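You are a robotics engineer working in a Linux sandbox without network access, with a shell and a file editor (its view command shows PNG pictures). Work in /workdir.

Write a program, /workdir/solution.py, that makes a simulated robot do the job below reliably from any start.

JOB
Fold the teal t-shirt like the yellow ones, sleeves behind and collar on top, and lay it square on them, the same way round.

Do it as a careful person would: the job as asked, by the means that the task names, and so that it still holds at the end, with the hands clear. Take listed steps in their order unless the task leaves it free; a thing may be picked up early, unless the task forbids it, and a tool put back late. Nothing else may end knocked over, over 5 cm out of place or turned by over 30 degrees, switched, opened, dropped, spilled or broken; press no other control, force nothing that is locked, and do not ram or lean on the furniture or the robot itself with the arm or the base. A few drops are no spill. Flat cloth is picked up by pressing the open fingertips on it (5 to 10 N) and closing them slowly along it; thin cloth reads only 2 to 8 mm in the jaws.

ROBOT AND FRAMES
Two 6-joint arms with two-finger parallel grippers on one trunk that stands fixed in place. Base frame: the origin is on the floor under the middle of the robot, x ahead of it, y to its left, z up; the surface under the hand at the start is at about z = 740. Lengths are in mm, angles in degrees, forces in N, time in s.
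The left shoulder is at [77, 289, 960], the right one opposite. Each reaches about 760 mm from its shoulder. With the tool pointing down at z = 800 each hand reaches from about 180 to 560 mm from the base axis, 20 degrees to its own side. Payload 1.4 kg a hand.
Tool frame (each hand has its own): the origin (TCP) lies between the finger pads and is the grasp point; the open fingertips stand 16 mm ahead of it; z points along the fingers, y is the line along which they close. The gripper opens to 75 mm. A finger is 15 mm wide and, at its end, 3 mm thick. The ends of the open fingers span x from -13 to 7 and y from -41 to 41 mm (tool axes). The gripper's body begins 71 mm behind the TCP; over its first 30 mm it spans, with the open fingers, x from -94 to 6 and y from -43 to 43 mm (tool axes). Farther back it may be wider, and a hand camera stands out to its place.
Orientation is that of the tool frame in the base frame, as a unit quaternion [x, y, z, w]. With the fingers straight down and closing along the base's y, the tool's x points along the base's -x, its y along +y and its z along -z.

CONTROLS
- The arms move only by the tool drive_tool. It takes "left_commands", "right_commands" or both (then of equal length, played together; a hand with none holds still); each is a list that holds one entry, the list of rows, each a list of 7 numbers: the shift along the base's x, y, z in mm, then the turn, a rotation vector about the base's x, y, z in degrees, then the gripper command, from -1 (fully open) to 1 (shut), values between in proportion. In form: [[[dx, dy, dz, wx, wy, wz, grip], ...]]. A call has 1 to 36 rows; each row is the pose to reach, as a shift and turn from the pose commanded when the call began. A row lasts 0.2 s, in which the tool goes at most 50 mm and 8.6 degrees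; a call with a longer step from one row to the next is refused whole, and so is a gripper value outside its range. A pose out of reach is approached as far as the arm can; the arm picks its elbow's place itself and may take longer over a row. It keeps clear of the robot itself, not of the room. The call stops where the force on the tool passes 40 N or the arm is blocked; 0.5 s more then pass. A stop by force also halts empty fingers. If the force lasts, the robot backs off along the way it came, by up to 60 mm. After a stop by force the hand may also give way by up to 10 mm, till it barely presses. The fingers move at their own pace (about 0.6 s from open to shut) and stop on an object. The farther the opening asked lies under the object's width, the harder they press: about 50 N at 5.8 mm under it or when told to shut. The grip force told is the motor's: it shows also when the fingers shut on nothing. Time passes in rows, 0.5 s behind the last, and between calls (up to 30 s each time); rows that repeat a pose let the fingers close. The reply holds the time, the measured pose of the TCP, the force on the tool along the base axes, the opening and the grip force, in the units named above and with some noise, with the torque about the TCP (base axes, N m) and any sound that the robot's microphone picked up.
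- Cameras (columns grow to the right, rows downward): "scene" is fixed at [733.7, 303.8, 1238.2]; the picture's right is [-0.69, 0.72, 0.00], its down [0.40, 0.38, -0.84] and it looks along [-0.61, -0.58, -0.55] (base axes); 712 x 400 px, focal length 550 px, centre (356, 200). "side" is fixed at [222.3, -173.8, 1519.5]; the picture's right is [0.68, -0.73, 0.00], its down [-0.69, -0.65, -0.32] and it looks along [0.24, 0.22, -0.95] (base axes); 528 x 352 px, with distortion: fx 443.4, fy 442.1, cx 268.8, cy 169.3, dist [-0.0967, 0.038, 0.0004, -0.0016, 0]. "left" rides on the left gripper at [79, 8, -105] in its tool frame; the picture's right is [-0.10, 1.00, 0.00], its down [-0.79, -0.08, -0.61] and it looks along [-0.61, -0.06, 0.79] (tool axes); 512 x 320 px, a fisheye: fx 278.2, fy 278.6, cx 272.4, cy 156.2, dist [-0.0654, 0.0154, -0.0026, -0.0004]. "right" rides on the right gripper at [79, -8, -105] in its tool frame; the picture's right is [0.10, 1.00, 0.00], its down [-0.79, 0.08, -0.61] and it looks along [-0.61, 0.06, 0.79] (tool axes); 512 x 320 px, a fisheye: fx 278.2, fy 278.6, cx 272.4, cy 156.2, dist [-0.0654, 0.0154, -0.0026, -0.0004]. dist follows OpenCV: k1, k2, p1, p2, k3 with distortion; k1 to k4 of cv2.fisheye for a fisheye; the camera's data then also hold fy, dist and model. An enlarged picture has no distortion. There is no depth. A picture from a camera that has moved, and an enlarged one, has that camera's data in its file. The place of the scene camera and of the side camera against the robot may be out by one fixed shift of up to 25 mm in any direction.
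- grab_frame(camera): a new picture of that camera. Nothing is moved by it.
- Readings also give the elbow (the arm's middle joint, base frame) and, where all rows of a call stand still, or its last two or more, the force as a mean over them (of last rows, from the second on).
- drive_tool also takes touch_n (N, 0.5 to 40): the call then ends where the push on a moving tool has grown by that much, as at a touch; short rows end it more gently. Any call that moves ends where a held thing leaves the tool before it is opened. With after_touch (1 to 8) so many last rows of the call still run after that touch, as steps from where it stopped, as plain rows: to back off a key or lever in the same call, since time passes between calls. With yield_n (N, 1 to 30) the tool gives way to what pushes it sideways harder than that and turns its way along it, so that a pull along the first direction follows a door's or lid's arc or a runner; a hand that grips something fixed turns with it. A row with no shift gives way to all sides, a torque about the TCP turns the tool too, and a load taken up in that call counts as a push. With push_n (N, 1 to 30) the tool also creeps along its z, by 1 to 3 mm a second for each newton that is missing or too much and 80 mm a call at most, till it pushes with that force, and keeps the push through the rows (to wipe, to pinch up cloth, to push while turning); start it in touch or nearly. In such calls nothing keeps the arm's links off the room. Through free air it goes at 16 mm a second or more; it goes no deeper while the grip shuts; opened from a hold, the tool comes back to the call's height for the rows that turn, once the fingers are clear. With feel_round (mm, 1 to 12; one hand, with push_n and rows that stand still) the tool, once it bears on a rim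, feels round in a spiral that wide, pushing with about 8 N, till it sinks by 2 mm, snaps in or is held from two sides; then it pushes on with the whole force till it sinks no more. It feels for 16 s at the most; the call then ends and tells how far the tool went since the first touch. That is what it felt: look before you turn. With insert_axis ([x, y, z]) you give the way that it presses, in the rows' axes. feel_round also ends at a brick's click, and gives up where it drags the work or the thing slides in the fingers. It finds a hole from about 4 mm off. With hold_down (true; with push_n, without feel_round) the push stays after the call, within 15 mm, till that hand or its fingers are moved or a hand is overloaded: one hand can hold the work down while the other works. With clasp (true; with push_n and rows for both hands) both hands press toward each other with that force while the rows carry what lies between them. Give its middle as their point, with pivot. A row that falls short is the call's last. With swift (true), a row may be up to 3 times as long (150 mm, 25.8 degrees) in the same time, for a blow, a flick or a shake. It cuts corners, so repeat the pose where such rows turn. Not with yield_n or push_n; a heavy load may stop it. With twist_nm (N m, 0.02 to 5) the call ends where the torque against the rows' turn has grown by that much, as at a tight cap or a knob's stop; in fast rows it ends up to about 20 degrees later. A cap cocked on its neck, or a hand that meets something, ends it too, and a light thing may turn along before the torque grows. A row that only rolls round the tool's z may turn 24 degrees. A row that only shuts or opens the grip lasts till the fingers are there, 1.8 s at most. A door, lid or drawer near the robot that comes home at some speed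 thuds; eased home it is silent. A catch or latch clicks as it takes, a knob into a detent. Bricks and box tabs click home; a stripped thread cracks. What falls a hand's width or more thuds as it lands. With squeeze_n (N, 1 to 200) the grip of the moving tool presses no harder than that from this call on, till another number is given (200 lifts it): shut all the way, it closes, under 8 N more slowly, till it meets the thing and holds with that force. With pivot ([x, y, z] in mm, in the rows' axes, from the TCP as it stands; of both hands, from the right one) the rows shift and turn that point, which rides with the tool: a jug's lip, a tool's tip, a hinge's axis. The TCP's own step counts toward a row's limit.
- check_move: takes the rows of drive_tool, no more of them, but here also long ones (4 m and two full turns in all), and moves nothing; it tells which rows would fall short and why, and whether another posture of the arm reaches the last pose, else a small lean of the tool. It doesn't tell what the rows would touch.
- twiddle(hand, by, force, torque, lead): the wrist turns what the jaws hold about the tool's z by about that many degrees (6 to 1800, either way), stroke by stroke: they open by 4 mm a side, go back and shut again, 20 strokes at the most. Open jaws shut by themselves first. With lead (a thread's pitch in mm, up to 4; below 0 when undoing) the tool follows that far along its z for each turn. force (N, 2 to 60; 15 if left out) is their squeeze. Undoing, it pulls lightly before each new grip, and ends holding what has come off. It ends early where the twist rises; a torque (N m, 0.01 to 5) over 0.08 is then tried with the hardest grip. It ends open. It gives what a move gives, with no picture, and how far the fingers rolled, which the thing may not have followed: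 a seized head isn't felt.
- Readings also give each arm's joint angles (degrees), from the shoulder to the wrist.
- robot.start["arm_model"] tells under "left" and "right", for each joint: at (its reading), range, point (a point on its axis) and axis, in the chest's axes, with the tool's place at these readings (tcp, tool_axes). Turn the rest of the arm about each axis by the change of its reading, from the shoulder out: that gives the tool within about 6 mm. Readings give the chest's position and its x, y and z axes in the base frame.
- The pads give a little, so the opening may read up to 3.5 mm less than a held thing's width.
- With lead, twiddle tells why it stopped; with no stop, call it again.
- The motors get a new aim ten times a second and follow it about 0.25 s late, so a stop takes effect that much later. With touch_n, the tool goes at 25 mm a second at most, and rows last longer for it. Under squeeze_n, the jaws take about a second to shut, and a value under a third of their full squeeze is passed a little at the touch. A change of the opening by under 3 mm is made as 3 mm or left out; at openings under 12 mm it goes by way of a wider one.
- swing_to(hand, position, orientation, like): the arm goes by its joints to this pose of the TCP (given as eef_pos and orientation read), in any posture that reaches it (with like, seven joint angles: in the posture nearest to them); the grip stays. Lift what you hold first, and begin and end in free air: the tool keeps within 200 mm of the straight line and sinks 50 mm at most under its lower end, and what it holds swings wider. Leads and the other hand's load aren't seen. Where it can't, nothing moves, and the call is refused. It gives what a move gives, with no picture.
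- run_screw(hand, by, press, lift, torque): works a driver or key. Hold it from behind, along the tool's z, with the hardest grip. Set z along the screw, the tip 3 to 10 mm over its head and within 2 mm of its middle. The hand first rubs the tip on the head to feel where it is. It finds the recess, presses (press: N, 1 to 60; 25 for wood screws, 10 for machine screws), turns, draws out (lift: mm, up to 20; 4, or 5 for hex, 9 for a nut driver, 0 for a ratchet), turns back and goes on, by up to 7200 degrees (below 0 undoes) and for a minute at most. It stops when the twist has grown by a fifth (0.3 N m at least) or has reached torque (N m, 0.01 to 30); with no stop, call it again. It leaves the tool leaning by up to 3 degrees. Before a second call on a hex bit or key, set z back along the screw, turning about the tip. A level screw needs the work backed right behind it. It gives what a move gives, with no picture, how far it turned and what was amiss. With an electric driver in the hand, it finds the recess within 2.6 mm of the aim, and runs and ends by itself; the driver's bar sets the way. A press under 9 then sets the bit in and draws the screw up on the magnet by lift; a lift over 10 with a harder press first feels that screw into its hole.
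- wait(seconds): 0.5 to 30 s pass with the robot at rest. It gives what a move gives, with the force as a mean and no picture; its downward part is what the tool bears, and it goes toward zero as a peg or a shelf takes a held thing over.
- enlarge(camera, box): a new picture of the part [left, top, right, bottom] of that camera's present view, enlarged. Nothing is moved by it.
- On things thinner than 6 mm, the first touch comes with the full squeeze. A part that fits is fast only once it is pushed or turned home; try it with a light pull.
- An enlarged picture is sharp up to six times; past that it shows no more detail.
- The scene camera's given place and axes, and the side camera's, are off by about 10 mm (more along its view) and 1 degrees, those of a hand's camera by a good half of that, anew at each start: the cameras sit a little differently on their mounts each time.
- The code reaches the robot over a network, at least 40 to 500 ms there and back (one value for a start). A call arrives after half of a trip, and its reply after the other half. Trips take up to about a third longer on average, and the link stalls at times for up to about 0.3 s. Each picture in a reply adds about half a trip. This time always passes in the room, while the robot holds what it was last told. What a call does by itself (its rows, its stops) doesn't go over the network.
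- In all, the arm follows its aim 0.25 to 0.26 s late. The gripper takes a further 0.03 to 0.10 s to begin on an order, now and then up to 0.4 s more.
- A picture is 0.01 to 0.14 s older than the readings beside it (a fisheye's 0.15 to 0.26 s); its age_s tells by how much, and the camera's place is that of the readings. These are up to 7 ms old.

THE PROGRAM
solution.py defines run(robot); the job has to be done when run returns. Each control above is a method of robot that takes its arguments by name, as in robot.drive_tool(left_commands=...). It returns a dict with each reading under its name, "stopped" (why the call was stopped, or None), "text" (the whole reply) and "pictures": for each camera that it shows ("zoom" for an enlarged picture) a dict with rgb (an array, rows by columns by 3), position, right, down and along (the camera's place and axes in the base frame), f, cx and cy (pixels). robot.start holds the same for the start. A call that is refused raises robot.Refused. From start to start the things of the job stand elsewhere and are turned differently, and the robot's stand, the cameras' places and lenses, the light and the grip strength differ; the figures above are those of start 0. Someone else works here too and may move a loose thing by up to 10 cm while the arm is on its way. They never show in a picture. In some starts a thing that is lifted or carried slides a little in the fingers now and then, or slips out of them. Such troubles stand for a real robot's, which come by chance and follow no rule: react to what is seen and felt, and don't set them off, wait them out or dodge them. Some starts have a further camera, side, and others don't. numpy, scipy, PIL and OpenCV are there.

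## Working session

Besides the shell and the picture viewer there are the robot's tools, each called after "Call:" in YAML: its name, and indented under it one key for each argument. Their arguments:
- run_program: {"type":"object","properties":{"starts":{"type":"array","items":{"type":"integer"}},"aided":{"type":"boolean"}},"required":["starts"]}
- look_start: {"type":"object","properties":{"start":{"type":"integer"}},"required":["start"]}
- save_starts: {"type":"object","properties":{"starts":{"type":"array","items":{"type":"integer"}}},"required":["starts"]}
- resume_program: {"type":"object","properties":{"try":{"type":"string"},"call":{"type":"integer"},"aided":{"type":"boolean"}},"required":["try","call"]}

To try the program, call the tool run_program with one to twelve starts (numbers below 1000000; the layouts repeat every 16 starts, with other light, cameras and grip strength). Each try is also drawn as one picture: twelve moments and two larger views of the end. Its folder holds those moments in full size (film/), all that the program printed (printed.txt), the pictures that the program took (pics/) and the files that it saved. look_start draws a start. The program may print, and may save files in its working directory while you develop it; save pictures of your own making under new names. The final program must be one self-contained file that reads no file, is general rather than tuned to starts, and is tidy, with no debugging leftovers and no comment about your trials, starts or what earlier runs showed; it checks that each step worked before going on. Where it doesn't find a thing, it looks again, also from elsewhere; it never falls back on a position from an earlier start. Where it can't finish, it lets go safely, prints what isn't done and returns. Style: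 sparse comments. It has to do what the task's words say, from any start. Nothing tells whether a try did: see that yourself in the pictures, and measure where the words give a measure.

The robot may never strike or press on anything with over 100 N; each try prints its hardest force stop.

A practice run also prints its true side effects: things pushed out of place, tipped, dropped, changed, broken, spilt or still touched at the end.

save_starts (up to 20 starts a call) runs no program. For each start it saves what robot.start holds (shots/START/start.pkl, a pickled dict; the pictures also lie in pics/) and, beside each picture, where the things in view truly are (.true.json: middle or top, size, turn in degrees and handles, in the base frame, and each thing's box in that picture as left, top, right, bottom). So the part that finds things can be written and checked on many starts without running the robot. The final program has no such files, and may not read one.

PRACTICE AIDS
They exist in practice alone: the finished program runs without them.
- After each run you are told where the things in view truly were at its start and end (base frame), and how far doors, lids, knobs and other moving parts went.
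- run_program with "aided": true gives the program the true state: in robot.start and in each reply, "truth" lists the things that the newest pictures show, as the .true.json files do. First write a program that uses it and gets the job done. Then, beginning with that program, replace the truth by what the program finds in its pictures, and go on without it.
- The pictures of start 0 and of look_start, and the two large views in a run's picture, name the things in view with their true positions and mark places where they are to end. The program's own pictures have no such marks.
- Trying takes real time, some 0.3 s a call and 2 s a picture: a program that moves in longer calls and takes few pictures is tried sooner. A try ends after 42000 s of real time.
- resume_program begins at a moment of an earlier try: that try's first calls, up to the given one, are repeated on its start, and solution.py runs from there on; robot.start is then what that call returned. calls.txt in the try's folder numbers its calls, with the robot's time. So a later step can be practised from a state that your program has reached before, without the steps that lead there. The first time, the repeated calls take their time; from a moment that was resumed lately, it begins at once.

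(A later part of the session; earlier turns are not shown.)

View /tmp/m.png

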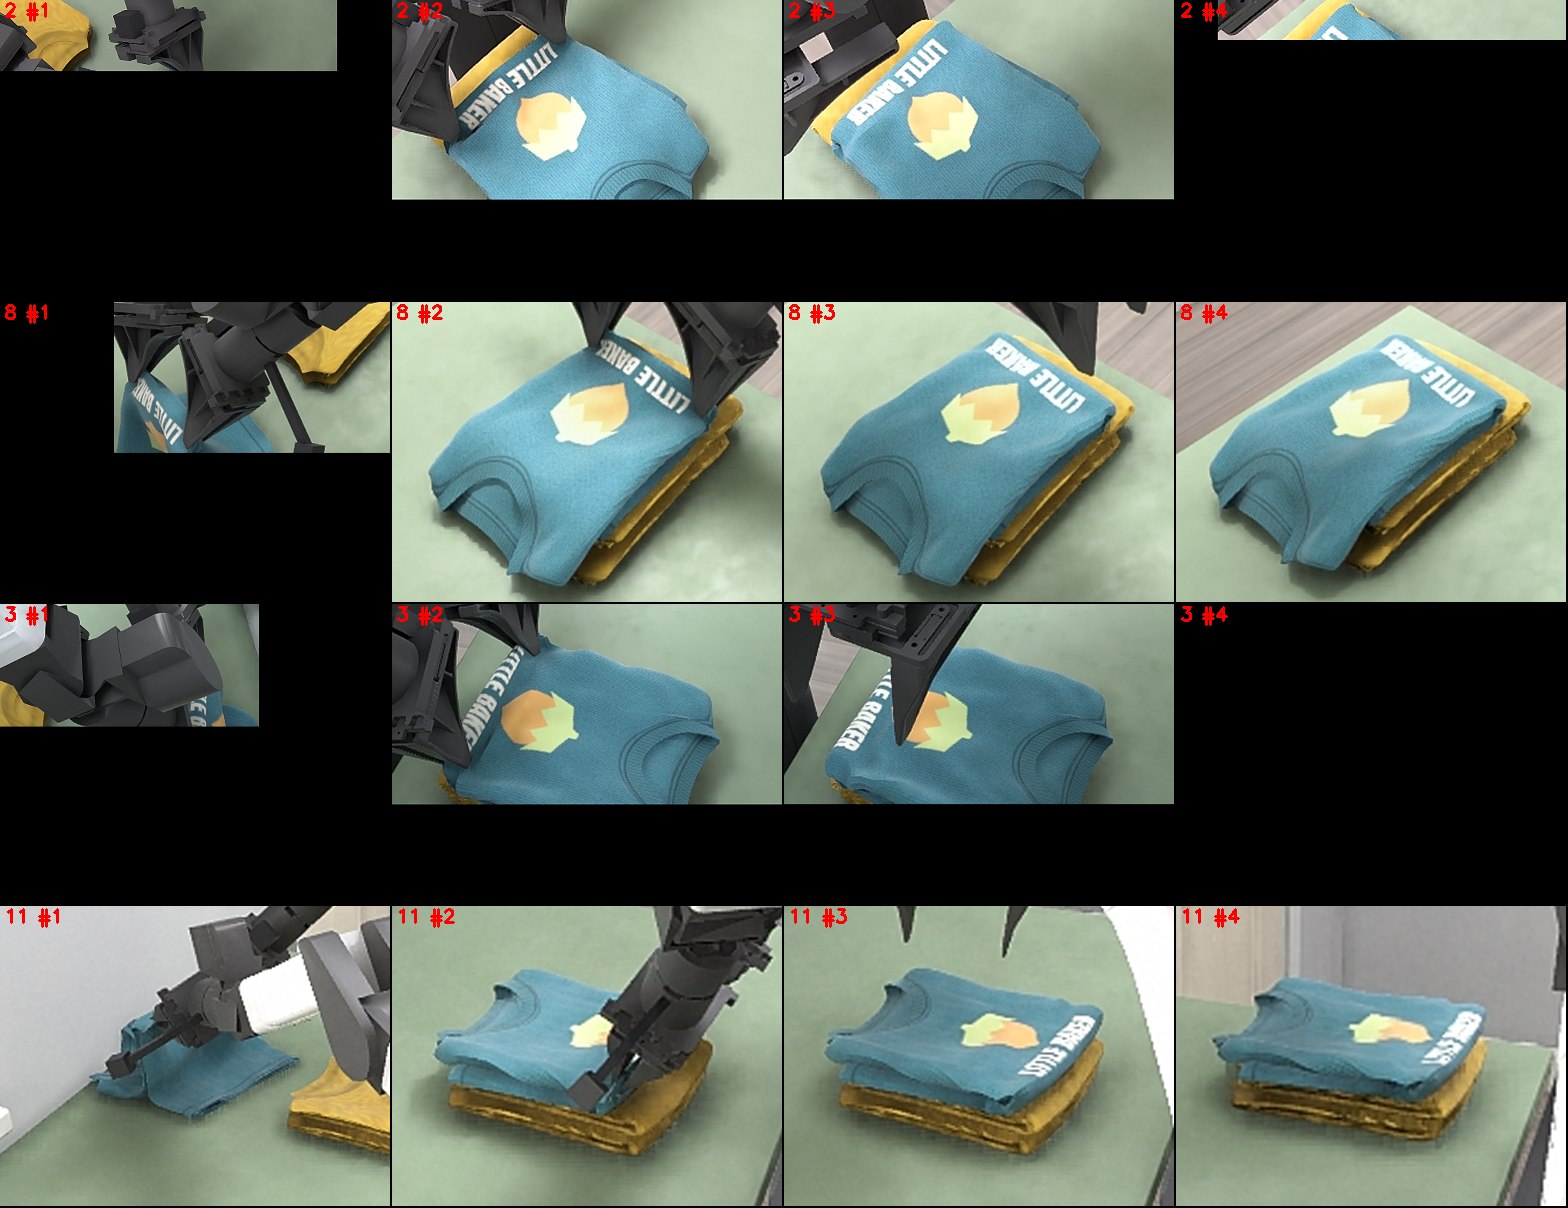

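```bash
cd /workdir/dev; ls; wc -l src/*; cat src/a_base.py
```

```text
ana.py
build.sh
cal.py
cal2.py
cal3.py
cal4.py
cal5.py
cal6.py
cal7.py
cam.py
col.py
dry.py
dry2.py
e1.py
e2.py
e3.py
e4.py
e5.py
e6.py
ed.py
kin.py
lib0.py
lib1.py
mont.py
src
src_010
t_a.py
t_b.py
t_c.py
t_cal.py
t_d.py
t_e.py
t_f.py
t_f2.py
t_k.py
t_p1.py
t_p2.py
t_prep.py
t_r.py
t_s.py
t_s2.py
t_sc.py
t_util.py
tops.py
vis.py
  220 src/a_base.py
  132 src/b_find.py
  117 src/c_move.py
  354 src/d_job.py
    1 src/variants.py
   63 src/z_dev.py
  887 total
from collections import namedtuple

import cv2
import numpy as np
from scipy.ndimage import map_coordinates
from scipy.optimize import least_squares
from scipy.spatial.transform import Rotation

HANDS = ('left', 'right')
SIDE = {'left': 1, 'right': -1}
TABLE = 740.0
TIP = np.array([0, 0, 16.0])
UP = np.array([0, 0, 1.0])


def mirrored(half):
    half = np.array(half, float)
    return np.vstack([half, half[-2:0:-1] * [1, -1]])


# Outlines in mm, u towards the collar and v across: the open shirt from its hem, a folded one from its middle.
SHIRT = mirrored([(1, 0), (1, 166.5), (220, 167), (267, 167), (252, 206), (344, 261), (351, 256), (410, 153),
                  (428, 107), (433, 95), (438, 82), (444, 67), (457, 55), (447, 42), (442, 22), (441, 0)])
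FOLDED = mirrored([(-111, 0), (-107, 72), (-98, 85), (15, 91.5), (86, 92), (94, 84), (99, 62), (110, 55),
                   (102, 32), (96, 0)])
MIDDLE = 229.0
LAYER = 21.0


class Trouble(Exception):
    """The job cannot go on."""


def spin(vector):
    return cv2.Rodrigues(np.radians(np.array(vector, float)))[0]


def angles(matrix):
    return np.degrees(cv2.Rodrigues(matrix)[0].ravel())


def hand_axes(yaw, tilt=0.0):
    """Fingers down, turned by yaw, with the tips swung away from the camera's side by tilt."""
    return spin([0, 0, yaw]) @ spin([0, 180 - tilt, 0])


class Frame:
    """A place and heading on the table."""

    def __init__(self, x, y, yaw):
        self.place, self.yaw, self.axes = np.array([x, y], float), yaw, spin([0, 0, yaw])

    def __call__(self, u=0.0, v=0.0, height=0.0):
        return np.r_[self.place, TABLE] + self.axes @ [u, v, height]

    def moved(self, u, v=0.0, turn=0.0):
        return Frame(*self(u, v)[:2], self.yaw + turn)

    def local(self, points):
        return (points[..., :2] - self.place) @ self.axes[:2, :2]

    def world(self, points):
        return points @ self.axes[:2, :2].T + self.place


def distance(points, polygon):
    """Distance of each point from a polygon's edge, negative inside."""
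    a, b = polygon, np.roll(polygon, -1, axis=0)
    ab, ap = b - a, points[:, None] - a
    t = np.clip((ap * ab).sum(2) / ((ab * ab).sum(1) + 1e-9), 0, 1)
    gap = np.linalg.norm(ap - t[..., None] * ab, axis=2).min(1)
    across = (a[:, 1] > points[:, 1:]) != (b[:, 1] > points[:, 1:])
    inside = (across & (ap[..., 0] < ab[:, 0] * ap[..., 1] / (ab[:, 1] + 1e-9))).sum(1) % 2
    return np.where(inside, -gap, gap)


class Arm:
    """Kinematics of one arm: where it reads at given joint angles, and where it truly is."""

    JOINTS = [0, 1, 3, 4, 5, 6]
    SAG = np.array([0, 0, -0.5, 4.5, 9.5, 0]) / 1000
    FRICTION = np.array([0.26, 1.05, 0.92, 0.65, 0.7, 0.58])
    DROOP = np.array([0, 0, 0.3, 0, 0, 0])
    STIFFNESS = np.array([70, 70, 70, 20, 20, 20])
    # Likely size of each fault: joint offsets, shift of the arm, turn and shift of the camera.
    SPREAD = np.array([0.4, 0.3, 0.5, 4, 2, 3.5, 1.5, 1.5, 1.5, 0.45, 0.45, 0.45, 5, 5, 6])

    def __init__(self, model, chest):
        self.zero = np.array(model['at'])[self.JOINTS]
        self.low, self.high = (np.array(model['range'])[self.JOINTS] + [3, -3]).T
        self.low[2] = 38
        self.points = np.array(model['point'])[self.JOINTS] + chest
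        self.axes = np.array(model['axis'])[self.JOINTS]
        self.axes /= np.linalg.norm(self.axes, axis=1, keepdims=True)
        self.tool = Rotation.from_matrix(np.array(model['tool_axes']).T).as_matrix()
        self.tip = np.array(model['tcp']) + chest + self.tool @ TIP
        self.fault = np.zeros(len(self.SPREAD))
        ahead = np.array([350, self.points[0, 1], 885])
        tip, _, points, axes = self.chain(self.solve(ahead, hand_axes(0), self.zero, self.chain)[0])
        self.lever = np.radians(np.cross(axes, tip - points).T)

    def chain(self, q):
        turn, shift, points, axes = np.eye(3), np.zeros(3), [], []
        for point, axis, angle in zip(self.points, self.axes, q - self.zero):
            points.append(turn @ point + shift)
            axes.append(turn @ axis)
            turn = turn @ spin(axis * angle)
            shift = points[-1] - turn @ point
        return turn @ self.tip + shift, turn @ self.tool, np.array(points), np.array(axes)

    def actual(self, q):
        tip, tool, points, axes = self.chain(q)
        out = tip + tool @ [-15, 0, -136] - points
        weight = out[:, 0] * axes[:, 1] - out[:, 1] * axes[:, 0]
        tip, tool, points, axes = self.chain(q + self.fault[:6] + self.SAG * weight)
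        shift = self.fault[6:9] + [1, 0, 2.5] - self.lever @ self.fault[:6]
        return tip + shift, tool, points + shift, axes

    def error(self, q):
        """The turn and shift from a place on the hand as read to its true place."""
        (tip, tool), (true_tip, true_tool) = self.chain(q)[:2], self.actual(q)[:2]
        turn = true_tool @ tool.T
        return turn, true_tip - turn @ tip

    def bend(self, q, push):
        """How far each joint has to be driven on for the fingertips to press down with this force."""
        tip, _, points, axes = self.chain(q)
        return np.degrees(-push * np.cross(axes, tip - points)[:, 2] / 1000 / self.STIFFNESS)

    def solve(self, tip, tool, q, pose_of):
        """Joint angles for a pose, and whether they reach it."""
        last = np.inf
        for _ in range(30):
            at, now, points, axes = pose_of(q)
            miss = np.r_[tip - at, 200 * np.radians(angles(tool @ now.T))]
            size = np.linalg.norm(miss)
            if size < 0.2 or abs(last - size) < 0.05:
                break
            lever = np.vstack([np.cross(axes, at - points).T, 200 * axes.T])
            step = np.degrees(np.linalg.solve(lever.T @ lever + 100 * np.eye(6), lever.T @ miss))
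            q, last = np.clip(q + step * min(1, 20 / abs(step).max()), self.low, self.high), size
        return q, size < 1.5

    def leaned(self, tip, tool, level=False):
        """The tool, leaned out or in as far as reach needs; with level, both fingertips stay at one height."""
        out = tip - self.points[0]
        hinge = np.array([out[1], -out[0], 0]) / np.linalg.norm(out[:2])
        if level:
            hinge = tool[:, 1] * np.sign(hinge @ tool[:, 1])
        q = self.zero
        for lean in [*range(0, 70, 3), *range(-3, -30, -3)]:
            q, reached = self.solve(tip, spin(hinge * lean) @ tool, q, self.actual)
            if reached:
                return spin(hinge * lean) @ tool
        raise Trouble(f'{tip.round()} is out of reach')


class View:
    """A hand camera's picture, sorted into teal, yellow and table pixels."""

    def __init__(self, picture, arm, q):
        self.picture, self.arm, self.q = picture, arm, q
        self.focal = np.array([picture['f'], picture['fy']])
        self.centre = np.array([picture['cx'], picture['cy']]) - 0.5
        self.angles = np.linspace(0, 1.3, 200)
        self.radii = self.angles * (1 + sum(k * self.angles ** (2 * i + 2) for i, k in enumerate(picture['dist'])))
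        r, g, b = cv2.split(cv2.GaussianBlur(np.asarray(picture['rgb'], np.float32), (0, 0), 0.9))
        self.light, self.blue, self.green = g, (b - r) / (r + g + b + 30), (2 * g - r - b) / (r + g + b + 30)
        kinds = {'teal': self.blue > 0.055, 'yellow': self.blue < -0.14, 'table': abs(self.blue + 0.035) < 0.075}
        self.mask = {k: cv2.morphologyEx(np.uint8(m & (self.green > 0.04)), cv2.MORPH_OPEN, np.ones((3, 3)))
                     for k, m in kinds.items()}
        self.mask['stack'] = cv2.morphologyEx(self.mask['teal'] | self.mask['yellow'], cv2.MORPH_CLOSE, np.ones((5, 5)))
        self.place()

    def place(self):
        turn, shift = self.arm.error(self.q)
        axes = np.array([self.picture[k] for k in ('right', 'down', 'along')], float).T
        self.at = turn @ (self.picture['position'] + axes @ self.arm.fault[12:]) + shift
        self.axes = turn @ axes @ spin(self.arm.fault[9:12])

    def rays(self, pixels):
        flat = (pixels - self.centre) / self.focal
        radius = np.linalg.norm(flat, axis=1) + 1e-9
        angle = np.interp(radius, self.radii, self.angles)
        return np.c_[flat * (np.sin(angle) / radius)[:, None], np.cos(angle)]

    def ground(self, rays, height):
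        rays = rays @ self.axes.T
        return self.at[:2] + rays[:, :2] * ((TABLE + height - self.at[2]) / np.minimum(rays[:, 2], -0.05))[:, None]

    def area(self, ring):
        return cv2.contourArea(np.float32(self.ground(self.rays(ring), LAYER)))

    def outline(self, colour, most):
        """Rays to the places where a colour borders on the table."""
        mask = self.mask[colour]
        rings = [c[::2, 0] for c in cv2.findContours(mask, cv2.RETR_EXTERNAL, cv2.CHAIN_APPROX_NONE)[0]]
        rings = [ring for ring in rings if len(ring) > 15 and self.area(ring) > 4000]
        if not rings:
            return np.zeros((0, 3))
        pixels = np.vstack(rings)
        soft = cv2.GaussianBlur(np.float32(mask), (0, 0), 2)
        normal = -np.stack([cv2.Sobel(soft, -1, 1, 0), cv2.Sobel(soft, -1, 0, 1)], -1)[pixels[:, 1], pixels[:, 0]]
        normal /= np.linalg.norm(normal, axis=1, keepdims=True) + 1e-9
        steps = np.arange(-3.5, 4.6, 0.5)
        line = pixels[:, None] + normal[:, None] * steps[:, None]

        def read(image, order):
            return map_coordinates(image, [line[..., 1], line[..., 0]], order=order)

        good = (read(mask, 0)[:, 0] > 0) & read(self.mask['table'], 0)[:, -2:].all(1)
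        light = read(self.light, 1)
        good &= (read(self.green, 1).min(1) > 0.035) & (light[:, -1] > 0.55 * light[:, 0])
        blue = read(self.blue, 1)
        share = np.clip((blue - blue[:, -1:]) / (blue[:, :1] - blue[:, -1:] + 1e-9), 0, 1)
        rays = self.rays((pixels + normal * (steps[0] + 0.5 * share.sum(1, keepdims=True) - 0.25))[good])
        rays = rays[(rays @ self.axes.T)[:, 2] < -0.35]
        return rays[np.linspace(0, len(rays) - 1, min(most, len(rays))).astype(int)]
```

```bash
cd /workdir/dev; cat src/b_find.py src/c_move.py
```

```text
def robust_fit(misses, start, scales, prior):
    """Least squares in which points that miss by more than a shrinking scale count less and less."""
    x = np.array(start, float)
    for scale in scales:
        weight = 1 / np.sqrt(1 + (misses(x) / scale) ** 2)
        x = least_squares(lambda y: np.r_[weight * misses(y), prior(y)], x, x_scale='jac', max_nfev=5).x
    return x


def border(views, colour, heights, most):
    """The outline of a colour against the table, as seen at each height."""
    rays = [view.outline(colour, most) for view in views]
    return [np.vstack([view.ground(r, height) for view, r in zip(views, rays)]) for height in heights]


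class Shirt:
    """The teal shirt on the table. edges: how far its left and right side lie from the middle line."""

    STATIONS = [0, 220, 430]
    OPEN = 300.0

    def __init__(self, frame, edges=((OPEN,) * 3,) * 2, match=0.0):
        self.frame, self.edges, self.match = frame, np.array(edges, float), match

    def outline(self):
        left, right = (np.interp(SHIRT[:, 0], self.STATIONS, side) for side in self.edges)
        return np.c_[SHIRT[:, 0], np.clip(SHIRT[:, 1], -right, left)]

    def middle(self):
        """The frame in the middle of the shirt as it lies, along it."""
        if self.edges.max() > 200:
            return self.frame.moved(MIDDLE)
        slope, off = np.polyfit(np.array(self.STATIONS) - MIDDLE, (self.edges[0] - self.edges[1]) / 2, 1)
        return self.frame.moved(MIDDLE, off, np.degrees(np.arctan(slope)))

    def put(self, middle):
        return Shirt(middle.moved(-MIDDLE), self.edges)

    def seen(self, views, scales=(40, 12, 4)):
        points, = border(views, 'teal', [3 if self.edges.min() > 200 else 6], 100)
        if len(points) < 30:
            return Shirt(self.frame, self.edges)

        def shirt(x):
            return Shirt(Frame(*x[:3]), x[3:].reshape(2, 3))

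        def misses(x):
            return distance(Frame(*x[:3]).local(points), shirt(x).outline())

        start = np.r_[self.frame.place, self.frame.yaw, self.edges.ravel()]
        x = robust_fit(misses, start, scales, lambda x: (x - start) * np.r_[0.1, 0.1, 0.4, [0.4] * 6])
        found = shirt(x)
        found.match = np.mean(abs(misses(x)) < 9)
        return found

    def guesses(self, views):
        points, = border(views, 'teal', [3], 100)
        return [self.put(frame) for frame in all_headings(points, 135)]


class Pile:
    """The yellow shirts: the top one's frame, and the offsets from it of the lower one and of a teal one on top."""

    def __init__(self, frame, lower=(0, 0, 0), upper=None, match=0.0):
        self.frame, self.lower, self.upper, self.match = frame, lower, upper, match

    def middle(self):
        return self.frame

    def put(self, middle):
        return Pile(middle, self.lower, self.upper)

    def fitted(self, views, pile_at, start, firmness, scales):
        loaded = pile_at(start).upper is not None
        layers = border(views, 'stack' if loaded else 'yellow', [12, 12 + LAYER] + [2.6 * LAYER] * loaded, 80)
        if len(layers[0]) < 30:
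            return pile_at(start)

        def misses(x):
            pile = pile_at(x)
            return np.min([distance(pile.frame.moved(*offset).local(points), FOLDED)
                           for offset, points in zip([pile.lower, (0, 0, 0), pile.upper], layers)], axis=0)

        x = robust_fit(misses, start, scales, lambda x: (x - start) * firmness)
        found = pile_at(x)
        found.match = np.mean(abs(misses(x)) < (15 if loaded else 6))
        return found

    def seen(self, views, scales=(40, 12, 4)):
        start = np.r_[self.frame.place, self.frame.yaw, self.lower]
        firmness = [0.1, 0.1, 0.2] + ([1, 1, 3] if self.upper is None else [30] * 3)
        return self.fitted(views, lambda x: Pile(Frame(*x[:3]), x[3:], self.upper), start, firmness, scales)

    def with_shirt(self, views):
        """The pile with the teal shirt as it is seen to lie on it."""
        return self.fitted(views, lambda x: Pile(self.frame, self.lower, x), np.zeros(3), [0.5, 0.5, 1.5], (40, 12))

    def guesses(self, views):
        points, = border(views, 'yellow' if self.upper is None else 'stack', [LAYER], 80)
        return [self.put(frame) for frame in all_headings(points, 45)]


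def all_headings(points, most):
    if len(points) < 30:
        return []
    centre = np.percentile(points, [5, 95], axis=0).mean(0)
    return [Frame(*centre, yaw) for yaw in range(-most, most + 1, 45)]


def best_match(thing, views):
    """The thing wherever it fits best, whatever its place was."""
    return max([guess.seen(views, (60, 25, 10, 4)) for guess in thing.guesses(views)] + [thing.put(thing.middle())],
               key=lambda found: found.match)


def calibrate(arms, views, shirt):
    """Fits the faults of both arms and the open shirt's place to its outline in all views."""
    rays = [view.outline('teal', 60) for view in views]

    def misses(x):
        for arm, fault in zip(arms, x[3:].reshape(2, -1)):
            arm.fault = fault * Arm.SPREAD
        for view in views:
            view.place()
        points = np.vstack([view.ground(r, 3) for view, r in zip(views, rays)])
        return distance(Frame(*x[:3]).local(points), SHIRT)

    start = np.r_[shirt.frame.place, shirt.frame.yaw, np.concatenate([arm.fault / Arm.SPREAD for arm in arms])]
    x = robust_fit(misses, start, (40, 15, 6, 2.5, 2), lambda x: 2.5 * x[3:])
    return Shirt(Frame(*x[:3]), match=np.mean(abs(misses(x)) < 4))


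Stop = namedtuple('Stop', 'tip tool jaws rows push', defaults=(None, None, 1, 0.0))


class Hands:
    """Takes the fingertips through true poses, driving each joint ahead by its friction."""

    def __init__(self, robot):
        self.robot, self.reading = robot, robot.start
        chest = np.array(self.reading['chest position'])
        self.arms = {hand: Arm(self.reading['arm_model'][hand], chest) for hand in HANDS}
        self.jaws = {hand: self.width(hand) for hand in HANDS}
        self.sent, self.q, self.way, self.push, self.last_row = {}, {}, {}, {}, {}
        self.adrift = set()
        for hand in HANDS:
            self.take_over(hand)

    def width(self, hand):
        return self.reading[hand + '_gripper_width']

    def load(self, hand):
        return self.reading[hand + '_contact_force'][2]

    def joints(self, hand):
        return np.array(self.reading[hand + '_joint angles'])[Arm.JOINTS]

    def as_read(self, hand):
        tool = Rotation.from_quat(self.reading[hand + '_orientation']).as_matrix()
        return self.reading[hand + '_eef_pos'] + tool @ TIP, tool

    def tip(self, hand):
        turn, shift = self.arms[hand].error(self.joints(hand))
        return turn @ self.as_read(hand)[0] + shift

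    def goal(self, hand):
        return Stop(*self.arms[hand].actual(self.q[hand])[:2], self.jaws[hand], 1, self.push[hand])

    def take_over(self, hand):
        """Goes on from the measured pose."""
        arm = self.arms[hand]
        self.sent[hand] = self.as_read(hand)
        self.q[hand] = arm.solve(*self.sent[hand], self.joints(hand), arm.chain)[0]
        self.way[hand], self.push[hand] = np.zeros(6), 0.0
        self.last_row[hand] = np.r_[self.q[hand], self.jaws[hand]]

    def views(self, hands=HANDS):
        return [View(self.robot.grab_frame(camera=hand)['pictures'][hand], self.arms[hand], self.joints(hand))
                for hand in hands]

    def plan_leg(self, stops, pace):
        """Rows of joint angles and jaw width that take each hand straight to its stop, together."""
        legs, count = {}, 1
        for hand, stop in stops.items():
            start = self.goal(hand)
            tool = start.tool if stop.tool is None else self.arms[hand].leaned(stop.tip, stop.tool)
            shift, turn = stop.tip - start.tip, angles(tool @ start.tool.T)
            legs[hand] = start, shift, turn, 0 if stop.jaws is None else stop.jaws - start.jaws, stop.push - start.push
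            count = max(count, stop.rows, np.linalg.norm(shift) / pace, np.linalg.norm(turn) / 7.5)
        count, rows = int(np.ceil(count)), []
        for share in np.arange(1, count + 1) / count:
            rows.append({})
            for hand, (start, shift, turn, opening, pushing) in legs.items():
                arm = self.arms[hand]
                q = arm.solve(start.tip + share * shift, spin(share * turn) @ start.tool, self.q[hand], arm.actual)[0]
                self.way[hand] = np.clip(self.way[hand] + (q - self.q[hand]) / 0.25, -1, 1)
                self.q[hand] = q
                self.jaws[hand], self.push[hand] = start.jaws + share * opening, start.push + share * pushing
                ahead = self.way[hand] * arm.FRICTION - arm.DROOP + arm.bend(q, self.push[hand])
                rows[-1][hand] = np.r_[q + ahead, self.jaws[hand]]
        return rows

    def short_rows(self, rows):
        """The rows as poses, split where a step would be too long."""
        poses = []
        for row in rows:
            size = 1.0
            for hand in row:
                (a, tool_a), (b, tool_b) = (self.arms[hand].chain(r[hand][:6])[:2] for r in (self.last_row, row))
                size = max(size, np.linalg.norm(b - a) / 46, np.linalg.norm(angles(tool_b @ tool_a.T)) / 8.3)
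            for share in np.linspace(0, 1, int(np.ceil(size)) + 1)[1:]:
                mixed = {hand: self.last_row[hand] + share * (row[hand] - self.last_row[hand]) for hand in row}
                poses.append({hand: (*self.arms[hand].chain(r[:6])[:2], r[6]) for hand, r in mixed.items()})
            self.last_row.update(row)
        return poses

    def move(self, paths, pace=42):
        """Plays each hand's stops at up to pace mm a row; tells whether the hands got through."""
        rows = [row for stops in zip(*paths.values()) for row in self.plan_leg(dict(zip(paths, stops)), pace)]
        poses = self.short_rows(rows)
        for first in range(0, len(poses), 36):
            part, commands = poses[first:first + 36], {}
            for hand in paths:
                tip, tool = self.sent[hand]
                commands[hand + '_commands'] = [[
                    np.r_[p - r @ TIP - tip + tool @ TIP, angles(r @ tool.T), np.clip(1 - w / 37.5, -1, 1)].tolist()
                    for p, r, w in (pose[hand] for pose in part)]]
                self.sent[hand] = part[-1][hand][:2]
            self.reading = self.robot.drive_tool(**commands)
            if self.reading['stopped'] or any('out of reach' in key for key in self.reading):
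                for hand in paths:
                    self.take_over(hand)
                    self.adrift.add(hand)
                return False
        return True

    def anchor(self):
        """After a call was cut short, makes the robot's commanded pose known again. Only in free air."""
        while self.adrift:
            hand = self.adrift.pop()
            tip, tool = self.sent[hand]
            self.reading = self.robot.swing_to(hand=hand, position=(tip - tool @ TIP).tolist(),
                                               orientation=Rotation.from_matrix(tool).as_quat().tolist())


def both(path):
    return {hand: path(hand) for hand in HANDS}
```

```bash
cd /workdir/dev; cat src/d_job.py
```

```text
CLOTH = 4.0
NEAR_FOLD, FAR_FOLD = 88.0, 92.0
FOLD_GRIPS = {'left': 402.0, 'right': 30.0}
FOLD_JAWS = 48.0
CROSS_FOLD, CROSS_GRIP, CROSS_JAWS = 210.0, 62.0, 65.0
CARRY = 150.0
LAY_END = -82.0
STEER_RADIUS = 200.0
PILE_SIDE, PILE_TAPER = 96.0, 4.0
SLIDE_PUSH, PINCH_PUSH = 4.5, 4.0
STRETCH = 1.025


def steered(frame, turn, way):
    """Where the pile gets to on an arc that turns it, pushed along (way 1) or against (-1) its v."""
    pivot = -way * np.sign(turn) * STEER_RADIUS
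    return frame.moved(pivot, 0, turn).moved(-pivot)


def clear_of(pile, shirt, middle, gap):
    """The middle, shifted left until the shirt keeps this gap from the pile."""
    yellow = pile.frame.world(FOLDED)
    while True:
        teal = middle.moved(-MIDDLE).world(shirt.outline())
        if min(distance(teal, yellow).min(), distance(yellow, teal).min()) >= gap:
            return middle
        middle = Frame(*middle.place + [0, 3], middle.yaw)


class Job:
    def __init__(self, robot):
        self.hands = Hands(robot)
        self.shirt = self.pile = self.home = None

    def run(self):
        self.survey()
        start = self.shirt.middle().place
        work_x = 465 + 0.3 * max(0, start[0] - 472)
        self.turn_across(Frame(work_x, start[1] + 35, 90))
        self.fold_near_side()
        self.fold_far_side()
        self.turn_back(Frame(work_x - 5, min(140, start[1] + 180), 0))
        self.fetch_pile()
        self.lay_on_pile()
        self.check_stack()
        self.return_pile()

    def go(self, paths, pace=42):
        if not self.hands.move(paths, pace):
            raise Trouble(f"an arm did not get through ({self.hands.reading['stopped'] or 'it fell short'})")

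    # Looking

    def survey(self):
        """Finds shirt and pile, and learns from the shirt's outline where the hands truly are."""
        hands = self.hands
        views = [View(hands.reading['pictures'][hand], hands.arms[hand], hands.joints(hand)) for hand in HANDS]
        for _ in range(3):
            shirt = best_match(Shirt(Frame(0, 0, 0)), views[-2:])
            y0 = np.clip(shirt.middle().place[1], -120, 120) / 2
            for x, y, z, yaw, tilt in [(330, 150, 840, 0, 0), (350, 130, 835, 60, 0), (560, 120, 830, -35, 25),
                                       (450, 150, 835, -90, 25), (300, 130, 850, -90, 0), (400, 180, 960, -80, 5)]:
                self.pose_for_picture(both(lambda hand: Stop(
                    np.array([x, y0 + SIDE[hand] * y, z]), hand_axes(SIDE[hand] * yaw, tilt), 75)))
                views += hands.views()
            self.shirt = calibrate(hands.arms.values(), views, best_match(shirt, views[-2:] + views[:2]))
            if self.shirt.match > 0.7:
                break
            for arm in hands.arms.values():
                arm.fault[:] = 0
            views = hands.views()
        else:
            raise Trouble('no teal shirt lying open was found')
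        self.pile = best_match(Pile(Frame(380, -340, 0)), views[1::2])
        if self.pile.match < 0.7:
            self.pile = self.find_pile()

    def pose_for_picture(self, stops):
        self.hands.anchor()
        self.go({hand: [stop, Stop(stop.tip)] for hand, stop in stops.items()})

    def find(self, thing, name, stances):
        """Looks from one stance after another until the thing's outline is matched."""
        views = []
        for stance in stances:
            self.pose_for_picture(stance)
            views += self.hands.views(stance)
            found = thing.seen(views)
            if found.match < 0.6:
                found = max(found, best_match(thing, views), key=lambda t: t.match)
            if found.match >= 0.75:
                break
        if found.match < 0.45:
            raise Trouble(f'{name} is not seen as it should lie')
        return found

    def stances(self, middle, apart):
        x, y = middle.place
        return [both(lambda hand: Stop(np.array([x - back, y + SIDE[hand] * apart, z]),
                                       hand_axes(-SIDE[hand] * yaw), 75))
                for back, z, yaw in [(35, 960, 80), (70, 990, 45), (50, 1000, 0)]]

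    def find_shirt(self, name):
        middle = self.shirt.middle()
        apart = 125 + 60 * abs(np.sin(np.radians(middle.yaw)))
        self.shirt = self.find(self.shirt, name, self.stances(middle, apart))

    def find_pile(self):
        x, y = self.pile.frame.place
        stances = [{'right': Stop(np.array([max(x + ahead, 290), y + aside, 975]), hand_axes(yaw), 75)}
                   for ahead, aside, yaw in [(-70, -10, 0), (-20, -130, 70), (-40, 90, -50)]]
        return self.find(self.pile, 'the yellow pile', stances)

    def hover(self, thing, spots, find_again):
        """Brings the hands over their spots on a thing, following it if it is no longer where it was seen."""
        for looks_left in (2, 1, 0):
            stops = spots(thing)
            self.pose_for_picture({hand: stop._replace(tip=stop.tip + 85 * UP) for hand, stop in stops.items()})
            again = thing.seen(self.hands.views(stops), (12, 4))
            shift = max(np.linalg.norm(stop.tip - stops[hand].tip) for hand, stop in spots(again).items())
            if not looks_left or again.match > 0.6 and shift < 12:
                return thing
            thing = find_again()

    def hover_over_shirt(self, spots):
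        def find_again():
            self.find_shirt('the shirt')
            return self.shirt

        self.shirt = self.hover(self.shirt, spots, find_again)
        return spots(self.shirt)

    # Handling cloth

    def level(self, hand, tip, tool, jaws):
        return Stop(tip, self.hands.arms[hand].leaned(tip, tool, level=True), jaws)

    def press(self, spots, push):
        self.go({hand: [stop._replace(tip=stop.tip + 14 * UP), Stop(stop.tip + 4 * UP),
                        Stop(stop.tip, rows=2, push=push / 2), Stop(stop.tip - UP, rows=2, push=push)]
                 for hand, stop in spots.items()})

    def pinch(self, spots_on, drift):
        """Presses both hands on the cloth and gathers a ridge of it between the fingers of each."""
        hands = self.hands
        for push in PINCH_PUSH + np.array([0, 2, 4, 4]):
            self.press(self.hover_over_shirt(spots_on), push)
            self.go(both(lambda hand: [Stop(hands.goal(hand).tip + drift, jaws=0, rows=5, push=push),
                                       Stop(hands.goal(hand).tip + drift, push=push / 2)]))
            if self.holding():
                return
            self.let_go()
            self.find_shirt('the shirt')
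        raise Trouble('the cloth could not be pinched')

    def holding(self):
        return all(1.5 < self.hands.width(hand) < 20 for hand in HANDS)

    def let_go(self, jaws=25):
        def path(hand):
            tip, tool = self.hands.goal(hand)[:2]
            back = -tool[:, 2]
            return [Stop(tip + 2 * back, jaws=max(jaws, self.hands.width(hand))), Stop(tip + 5 * back, rows=2),
                    Stop(tip + 40 * back), Stop(tip + 40 * back + 60 * UP, tool)]

        self.hands.move(both(path))

    def slide(self, goal, grips, height, lateness):
        """Turns and shifts the shirt on the table, held taut under both hands."""
        def spots(middle, share=0):
            stretch = 1 + (STRETCH - 1) * min(1, 4 * share)
            return {hand: self.level(hand, middle(u * stretch, v * stretch, height),
                                     hand_axes(middle.yaw + yaw), 75) for hand, (u, v, yaw) in grips.items()}

        self.press(self.hover_over_shirt(lambda shirt: spots(shirt.middle())), SLIDE_PUSH)
        start = self.shirt.middle()
        turn = goal.yaw - start.yaw
        goal = clear_of(self.pile, self.shirt, goal, 25)
        course = []
        for share in np.linspace(0, 1, 3 + int(abs(turn) / 8.5))[1:]:
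            place = start.place + (goal.place - start.place) * [share, share ** lateness]
            middle = Frame(*place, start.yaw + share * turn * 1.03)
            course.append(spots(clear_of(self.pile, self.shirt, middle, 10 * min(1, 3 * share)), share))
        self.go(both(lambda hand: [stops[hand]._replace(push=SLIDE_PUSH) for stops in course] + [
            course[-1][hand]._replace(rows=2), course[-1][hand]._replace(tip=course[-1][hand].tip + 60 * UP)]), 30)
        self.shirt = self.shirt.put(goal)

    def bring_shirt(self, goal, name, *how):
        for _ in range(3):
            self.slide(goal, *how)
            self.find_shirt(name)
            middle = self.shirt.middle()
            if abs(middle.yaw - goal.yaw) < 10 and np.linalg.norm(middle.place - goal.place) < 45:
                return
        raise Trouble(f'{name} could not be turned')

    def turn_across(self, goal):
        grips = {'left': (110, 115, -35), 'right': (-120, -115, -35)}
        self.bring_shirt(goal, 'the open shirt', grips, CLOTH, 1)

    def turn_back(self, goal):
        grips = {'left': (110, 42, -30), 'right': (-145, -44, -32)}
        self.bring_shirt(goal, 'the narrowed shirt', grips, CLOTH + 3, 3)

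    def fold_spots(self, v):
        def spots(shirt):
            return both(lambda hand: self.level(
                hand, shirt.frame(FOLD_GRIPS[hand], v, CLOTH),
                hand_axes(shirt.frame.yaw - 90 - 90 * SIDE[hand]), FOLD_JAWS))

        return spots

    def fold(self, frame, course):
        """Carries the pinched line along (v, height, lean), so that the flap trails in under the shirt."""
        def path(hand):
            tool = hand_axes(frame.yaw - 90 - 90 * SIDE[hand])
            return [Stop(frame(FOLD_GRIPS[hand] + 3 * SIDE[hand], v, height), spin(frame.axes[:, 0] * lean) @ tool)
                    for v, height, lean in course]

        self.go(both(path), 24)
        if not self.holding():
            raise Trouble('the shirt slipped from the fingers')
        self.let_go()

    def fold_near_side(self):
        self.pinch(self.fold_spots(NEAR_FOLD), -UP)
        frame = Frame(295 + NEAR_FOLD, self.shirt.middle().place[1], 90).moved(-MIDDLE)
        lifted = frame.local(self.shirt.frame(MIDDLE, NEAR_FOLD))[1] - 15
        self.fold(frame, [(lifted, 35, 0)] + [(NEAR_FOLD - back, height, -30) for back, height in
                                              [(155, 170), (125, 125), (70, 70), (27, 27), (0, 12)]])
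        self.shirt = Shirt(frame, [[NEAR_FOLD] * 3, [Shirt.OPEN] * 3])
        self.find_shirt('the shirt with one side folded')

    def fold_far_side(self):
        self.pinch(self.fold_spots(-FAR_FOLD), self.shirt.frame.axes[:, 1] * FOLD_JAWS / 2)
        course = [(32, 30, 0), (74, 80, 0), (159, 170, 0), (124, 140, 0), (59, 70, 6), (16, 27, 8), (2, 12, 8)]
        self.fold(self.shirt.frame, [(back - FAR_FOLD, height, lean) for back, height, lean in course])
        self.shirt = Shirt(self.shirt.frame, [self.shirt.edges[0], [FAR_FOLD] * 3])
        self.find_shirt('the shirt with both sides folded')

    def cross_stop(self, hand, frame, height, lean, half=CROSS_GRIP):
        tool = frame.axes @ spin([0, -lean, 0]) @ hand_axes(-90 * SIDE[hand], 25)
        return Stop(frame(0, SIDE[hand] * half, height), tool)

    def lay_on_pile(self):
        """Lifts the narrowed shirt by its middle and draws it, doubled, onto the pile from behind."""
        def spots(shirt):
            line = shirt.middle().moved(CROSS_FOLD - MIDDLE)
            return both(lambda hand: self.cross_stop(hand, line, CLOTH + 4, 0)._replace(jaws=CROSS_JAWS))

        self.pinch(spots, 3 * self.shirt.frame.axes[:, 0])
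        line, pile = self.shirt.middle().moved(CROSS_FOLD - MIDDLE), self.pile.frame
        trail = np.sqrt(max(0, 190 ** 2 - (CARRY + 10) ** 2))
        ahead = max(155, line.local(pile(100, 90))[0] + trail + 15)
        lean = np.clip((pile(LAY_END)[0] - 225) / 1.5, 0, 25)
        top = 2 * LAYER
        course = [(line.moved(10), 30, 0), (line.moved(ahead / 2), 0.65 * CARRY, 25),
                  (line.moved(ahead), CARRY + 10, 42), (pile.moved(135 + trail), CARRY + 10, 45)]
        self.carry(course, 24)
        course = [(pile.moved(100), CARRY + 5, 35), (pile.moved(LAY_END + 120), CARRY + 5, 35),
                  (pile.moved(LAY_END + 55), 0.4 * (top + 20) + 0.6 * (CARRY + 5), lean + 5),
                  (pile.moved(LAY_END + 15), top + 35, lean + 3), (pile.moved(LAY_END), top + 24, lean)]
        self.carry(course, 20)
        self.let_go(35)

    def carry(self, course, pace):
        self.go(both(lambda hand: [self.cross_stop(hand, *place, CROSS_GRIP + 3) for place in course]), pace)
        if not self.holding():
            raise Trouble('the shirt slipped from the fingers')

    def check_stack(self):
        self.pose_for_picture(self.stances(self.pile.frame, 125)[0])
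        self.pile = self.pile.with_shirt(self.hands.views())

    # Moving the pile

    def park_left(self):
        self.go({'left': [Stop(np.array([330, 300, 950.0]), hand_axes(-60, 10), 75)]})

    def push(self, way, turn=0.0, length=0.0):
        """Pushes the pile by its side, with the open fingers of the right hand, along an arc or straight."""
        hands = self.hands
        along, jaws = (52 * way * np.sign(turn), 55) if turn else (-3, 75)

        def stop(frame, gap, height=12):
            return Stop(frame(along, -way * (PILE_SIDE + gap), height),
                        hand_axes(frame.yaw - (90 + PILE_TAPER) * way, -10), jaws)

        def find_again():
            self.pile = self.find_pile()
            return self.pile

        self.pile = self.hover(self.pile, lambda pile: {'right': stop(pile.frame, 30, 50)}, find_again)
        start = self.pile.frame
        self.home = self.home or start
        self.go({'right': [stop(start, 30, 45), stop(start, 30)._replace(rows=3)]})
        if hands.tip('right')[2] > TABLE + 25:
            raise Trouble('something lies beside the pile')
        course = [steered(start, share * turn, way).moved(0, share * way * length) for share in np.linspace(0, 1, 5)]
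        end = course[-1]
        hands.move({'right': [stop(frame, 0) for frame in course] + [stop(end, 0), stop(end, 25)]}, 18)
        self.go({'right': [Stop(hands.goal('right').tip + 130 * UP, hands.goal('right').tool)]})
        self.pile = self.pile.put(end)
        find_again()

    def steer_pile(self, goal, slack, square):
        """Pushes the pile to within slack of the goal along x; with square, to the goal's heading too."""
        way = np.sign(goal.place[1] - self.pile.frame.place[1])
        for _ in range(5):
            pile = self.pile.frame

            def left_after(turn):
                bend = steered(pile, turn, way)
                target = steered(goal, bend.yaw - goal.yaw, -way) if square else goal
                return bend.local(target.place) * [1, way]

            def cost(turn):
                miss, length = left_after(turn)
                return max(0, abs(miss) - slack) + 0.5 * abs(turn) + 3 * max(0, -length)

            turn = min([0] + [t for t in range(-30, 31) if abs(t) >= 3 and -13 <= pile.yaw + t <= 22], key=cost)
            length, skew = left_after(0)[1], goal.yaw - pile.yaw
            if turn:
                self.push(way, turn=turn)
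            elif length > 15:
                self.push(way, length=length)
            elif square and abs(skew) > 5 and length > -25:
                self.push(way, turn=skew)
            else:
                break

    def fetch_pile(self):
        """Brings the pile beside the shirt, where both hands reach over it."""
        self.park_left()
        self.pile = self.find_pile()
        goal = Frame(387, self.shirt.middle().place[1] - 250, 0)
        self.steer_pile(goal, 39, False)
        if abs(self.pile.frame.place[1] - goal.place[1]) > 40:
            raise Trouble('the pile could not be brought within reach')

    def return_pile(self):
        self.park_left()
        self.steer_pile(self.home, 12, True)
        if np.linalg.norm(self.pile.frame.place - self.home.place) > 45:
            raise Trouble('the pile is not back in its place')


def run(robot):
    job = Job(robot)
    try:
        job.run()
    except (Trouble, robot.Refused) as trouble:
        print('Not done:', trouble)
        job.let_go(75)
```

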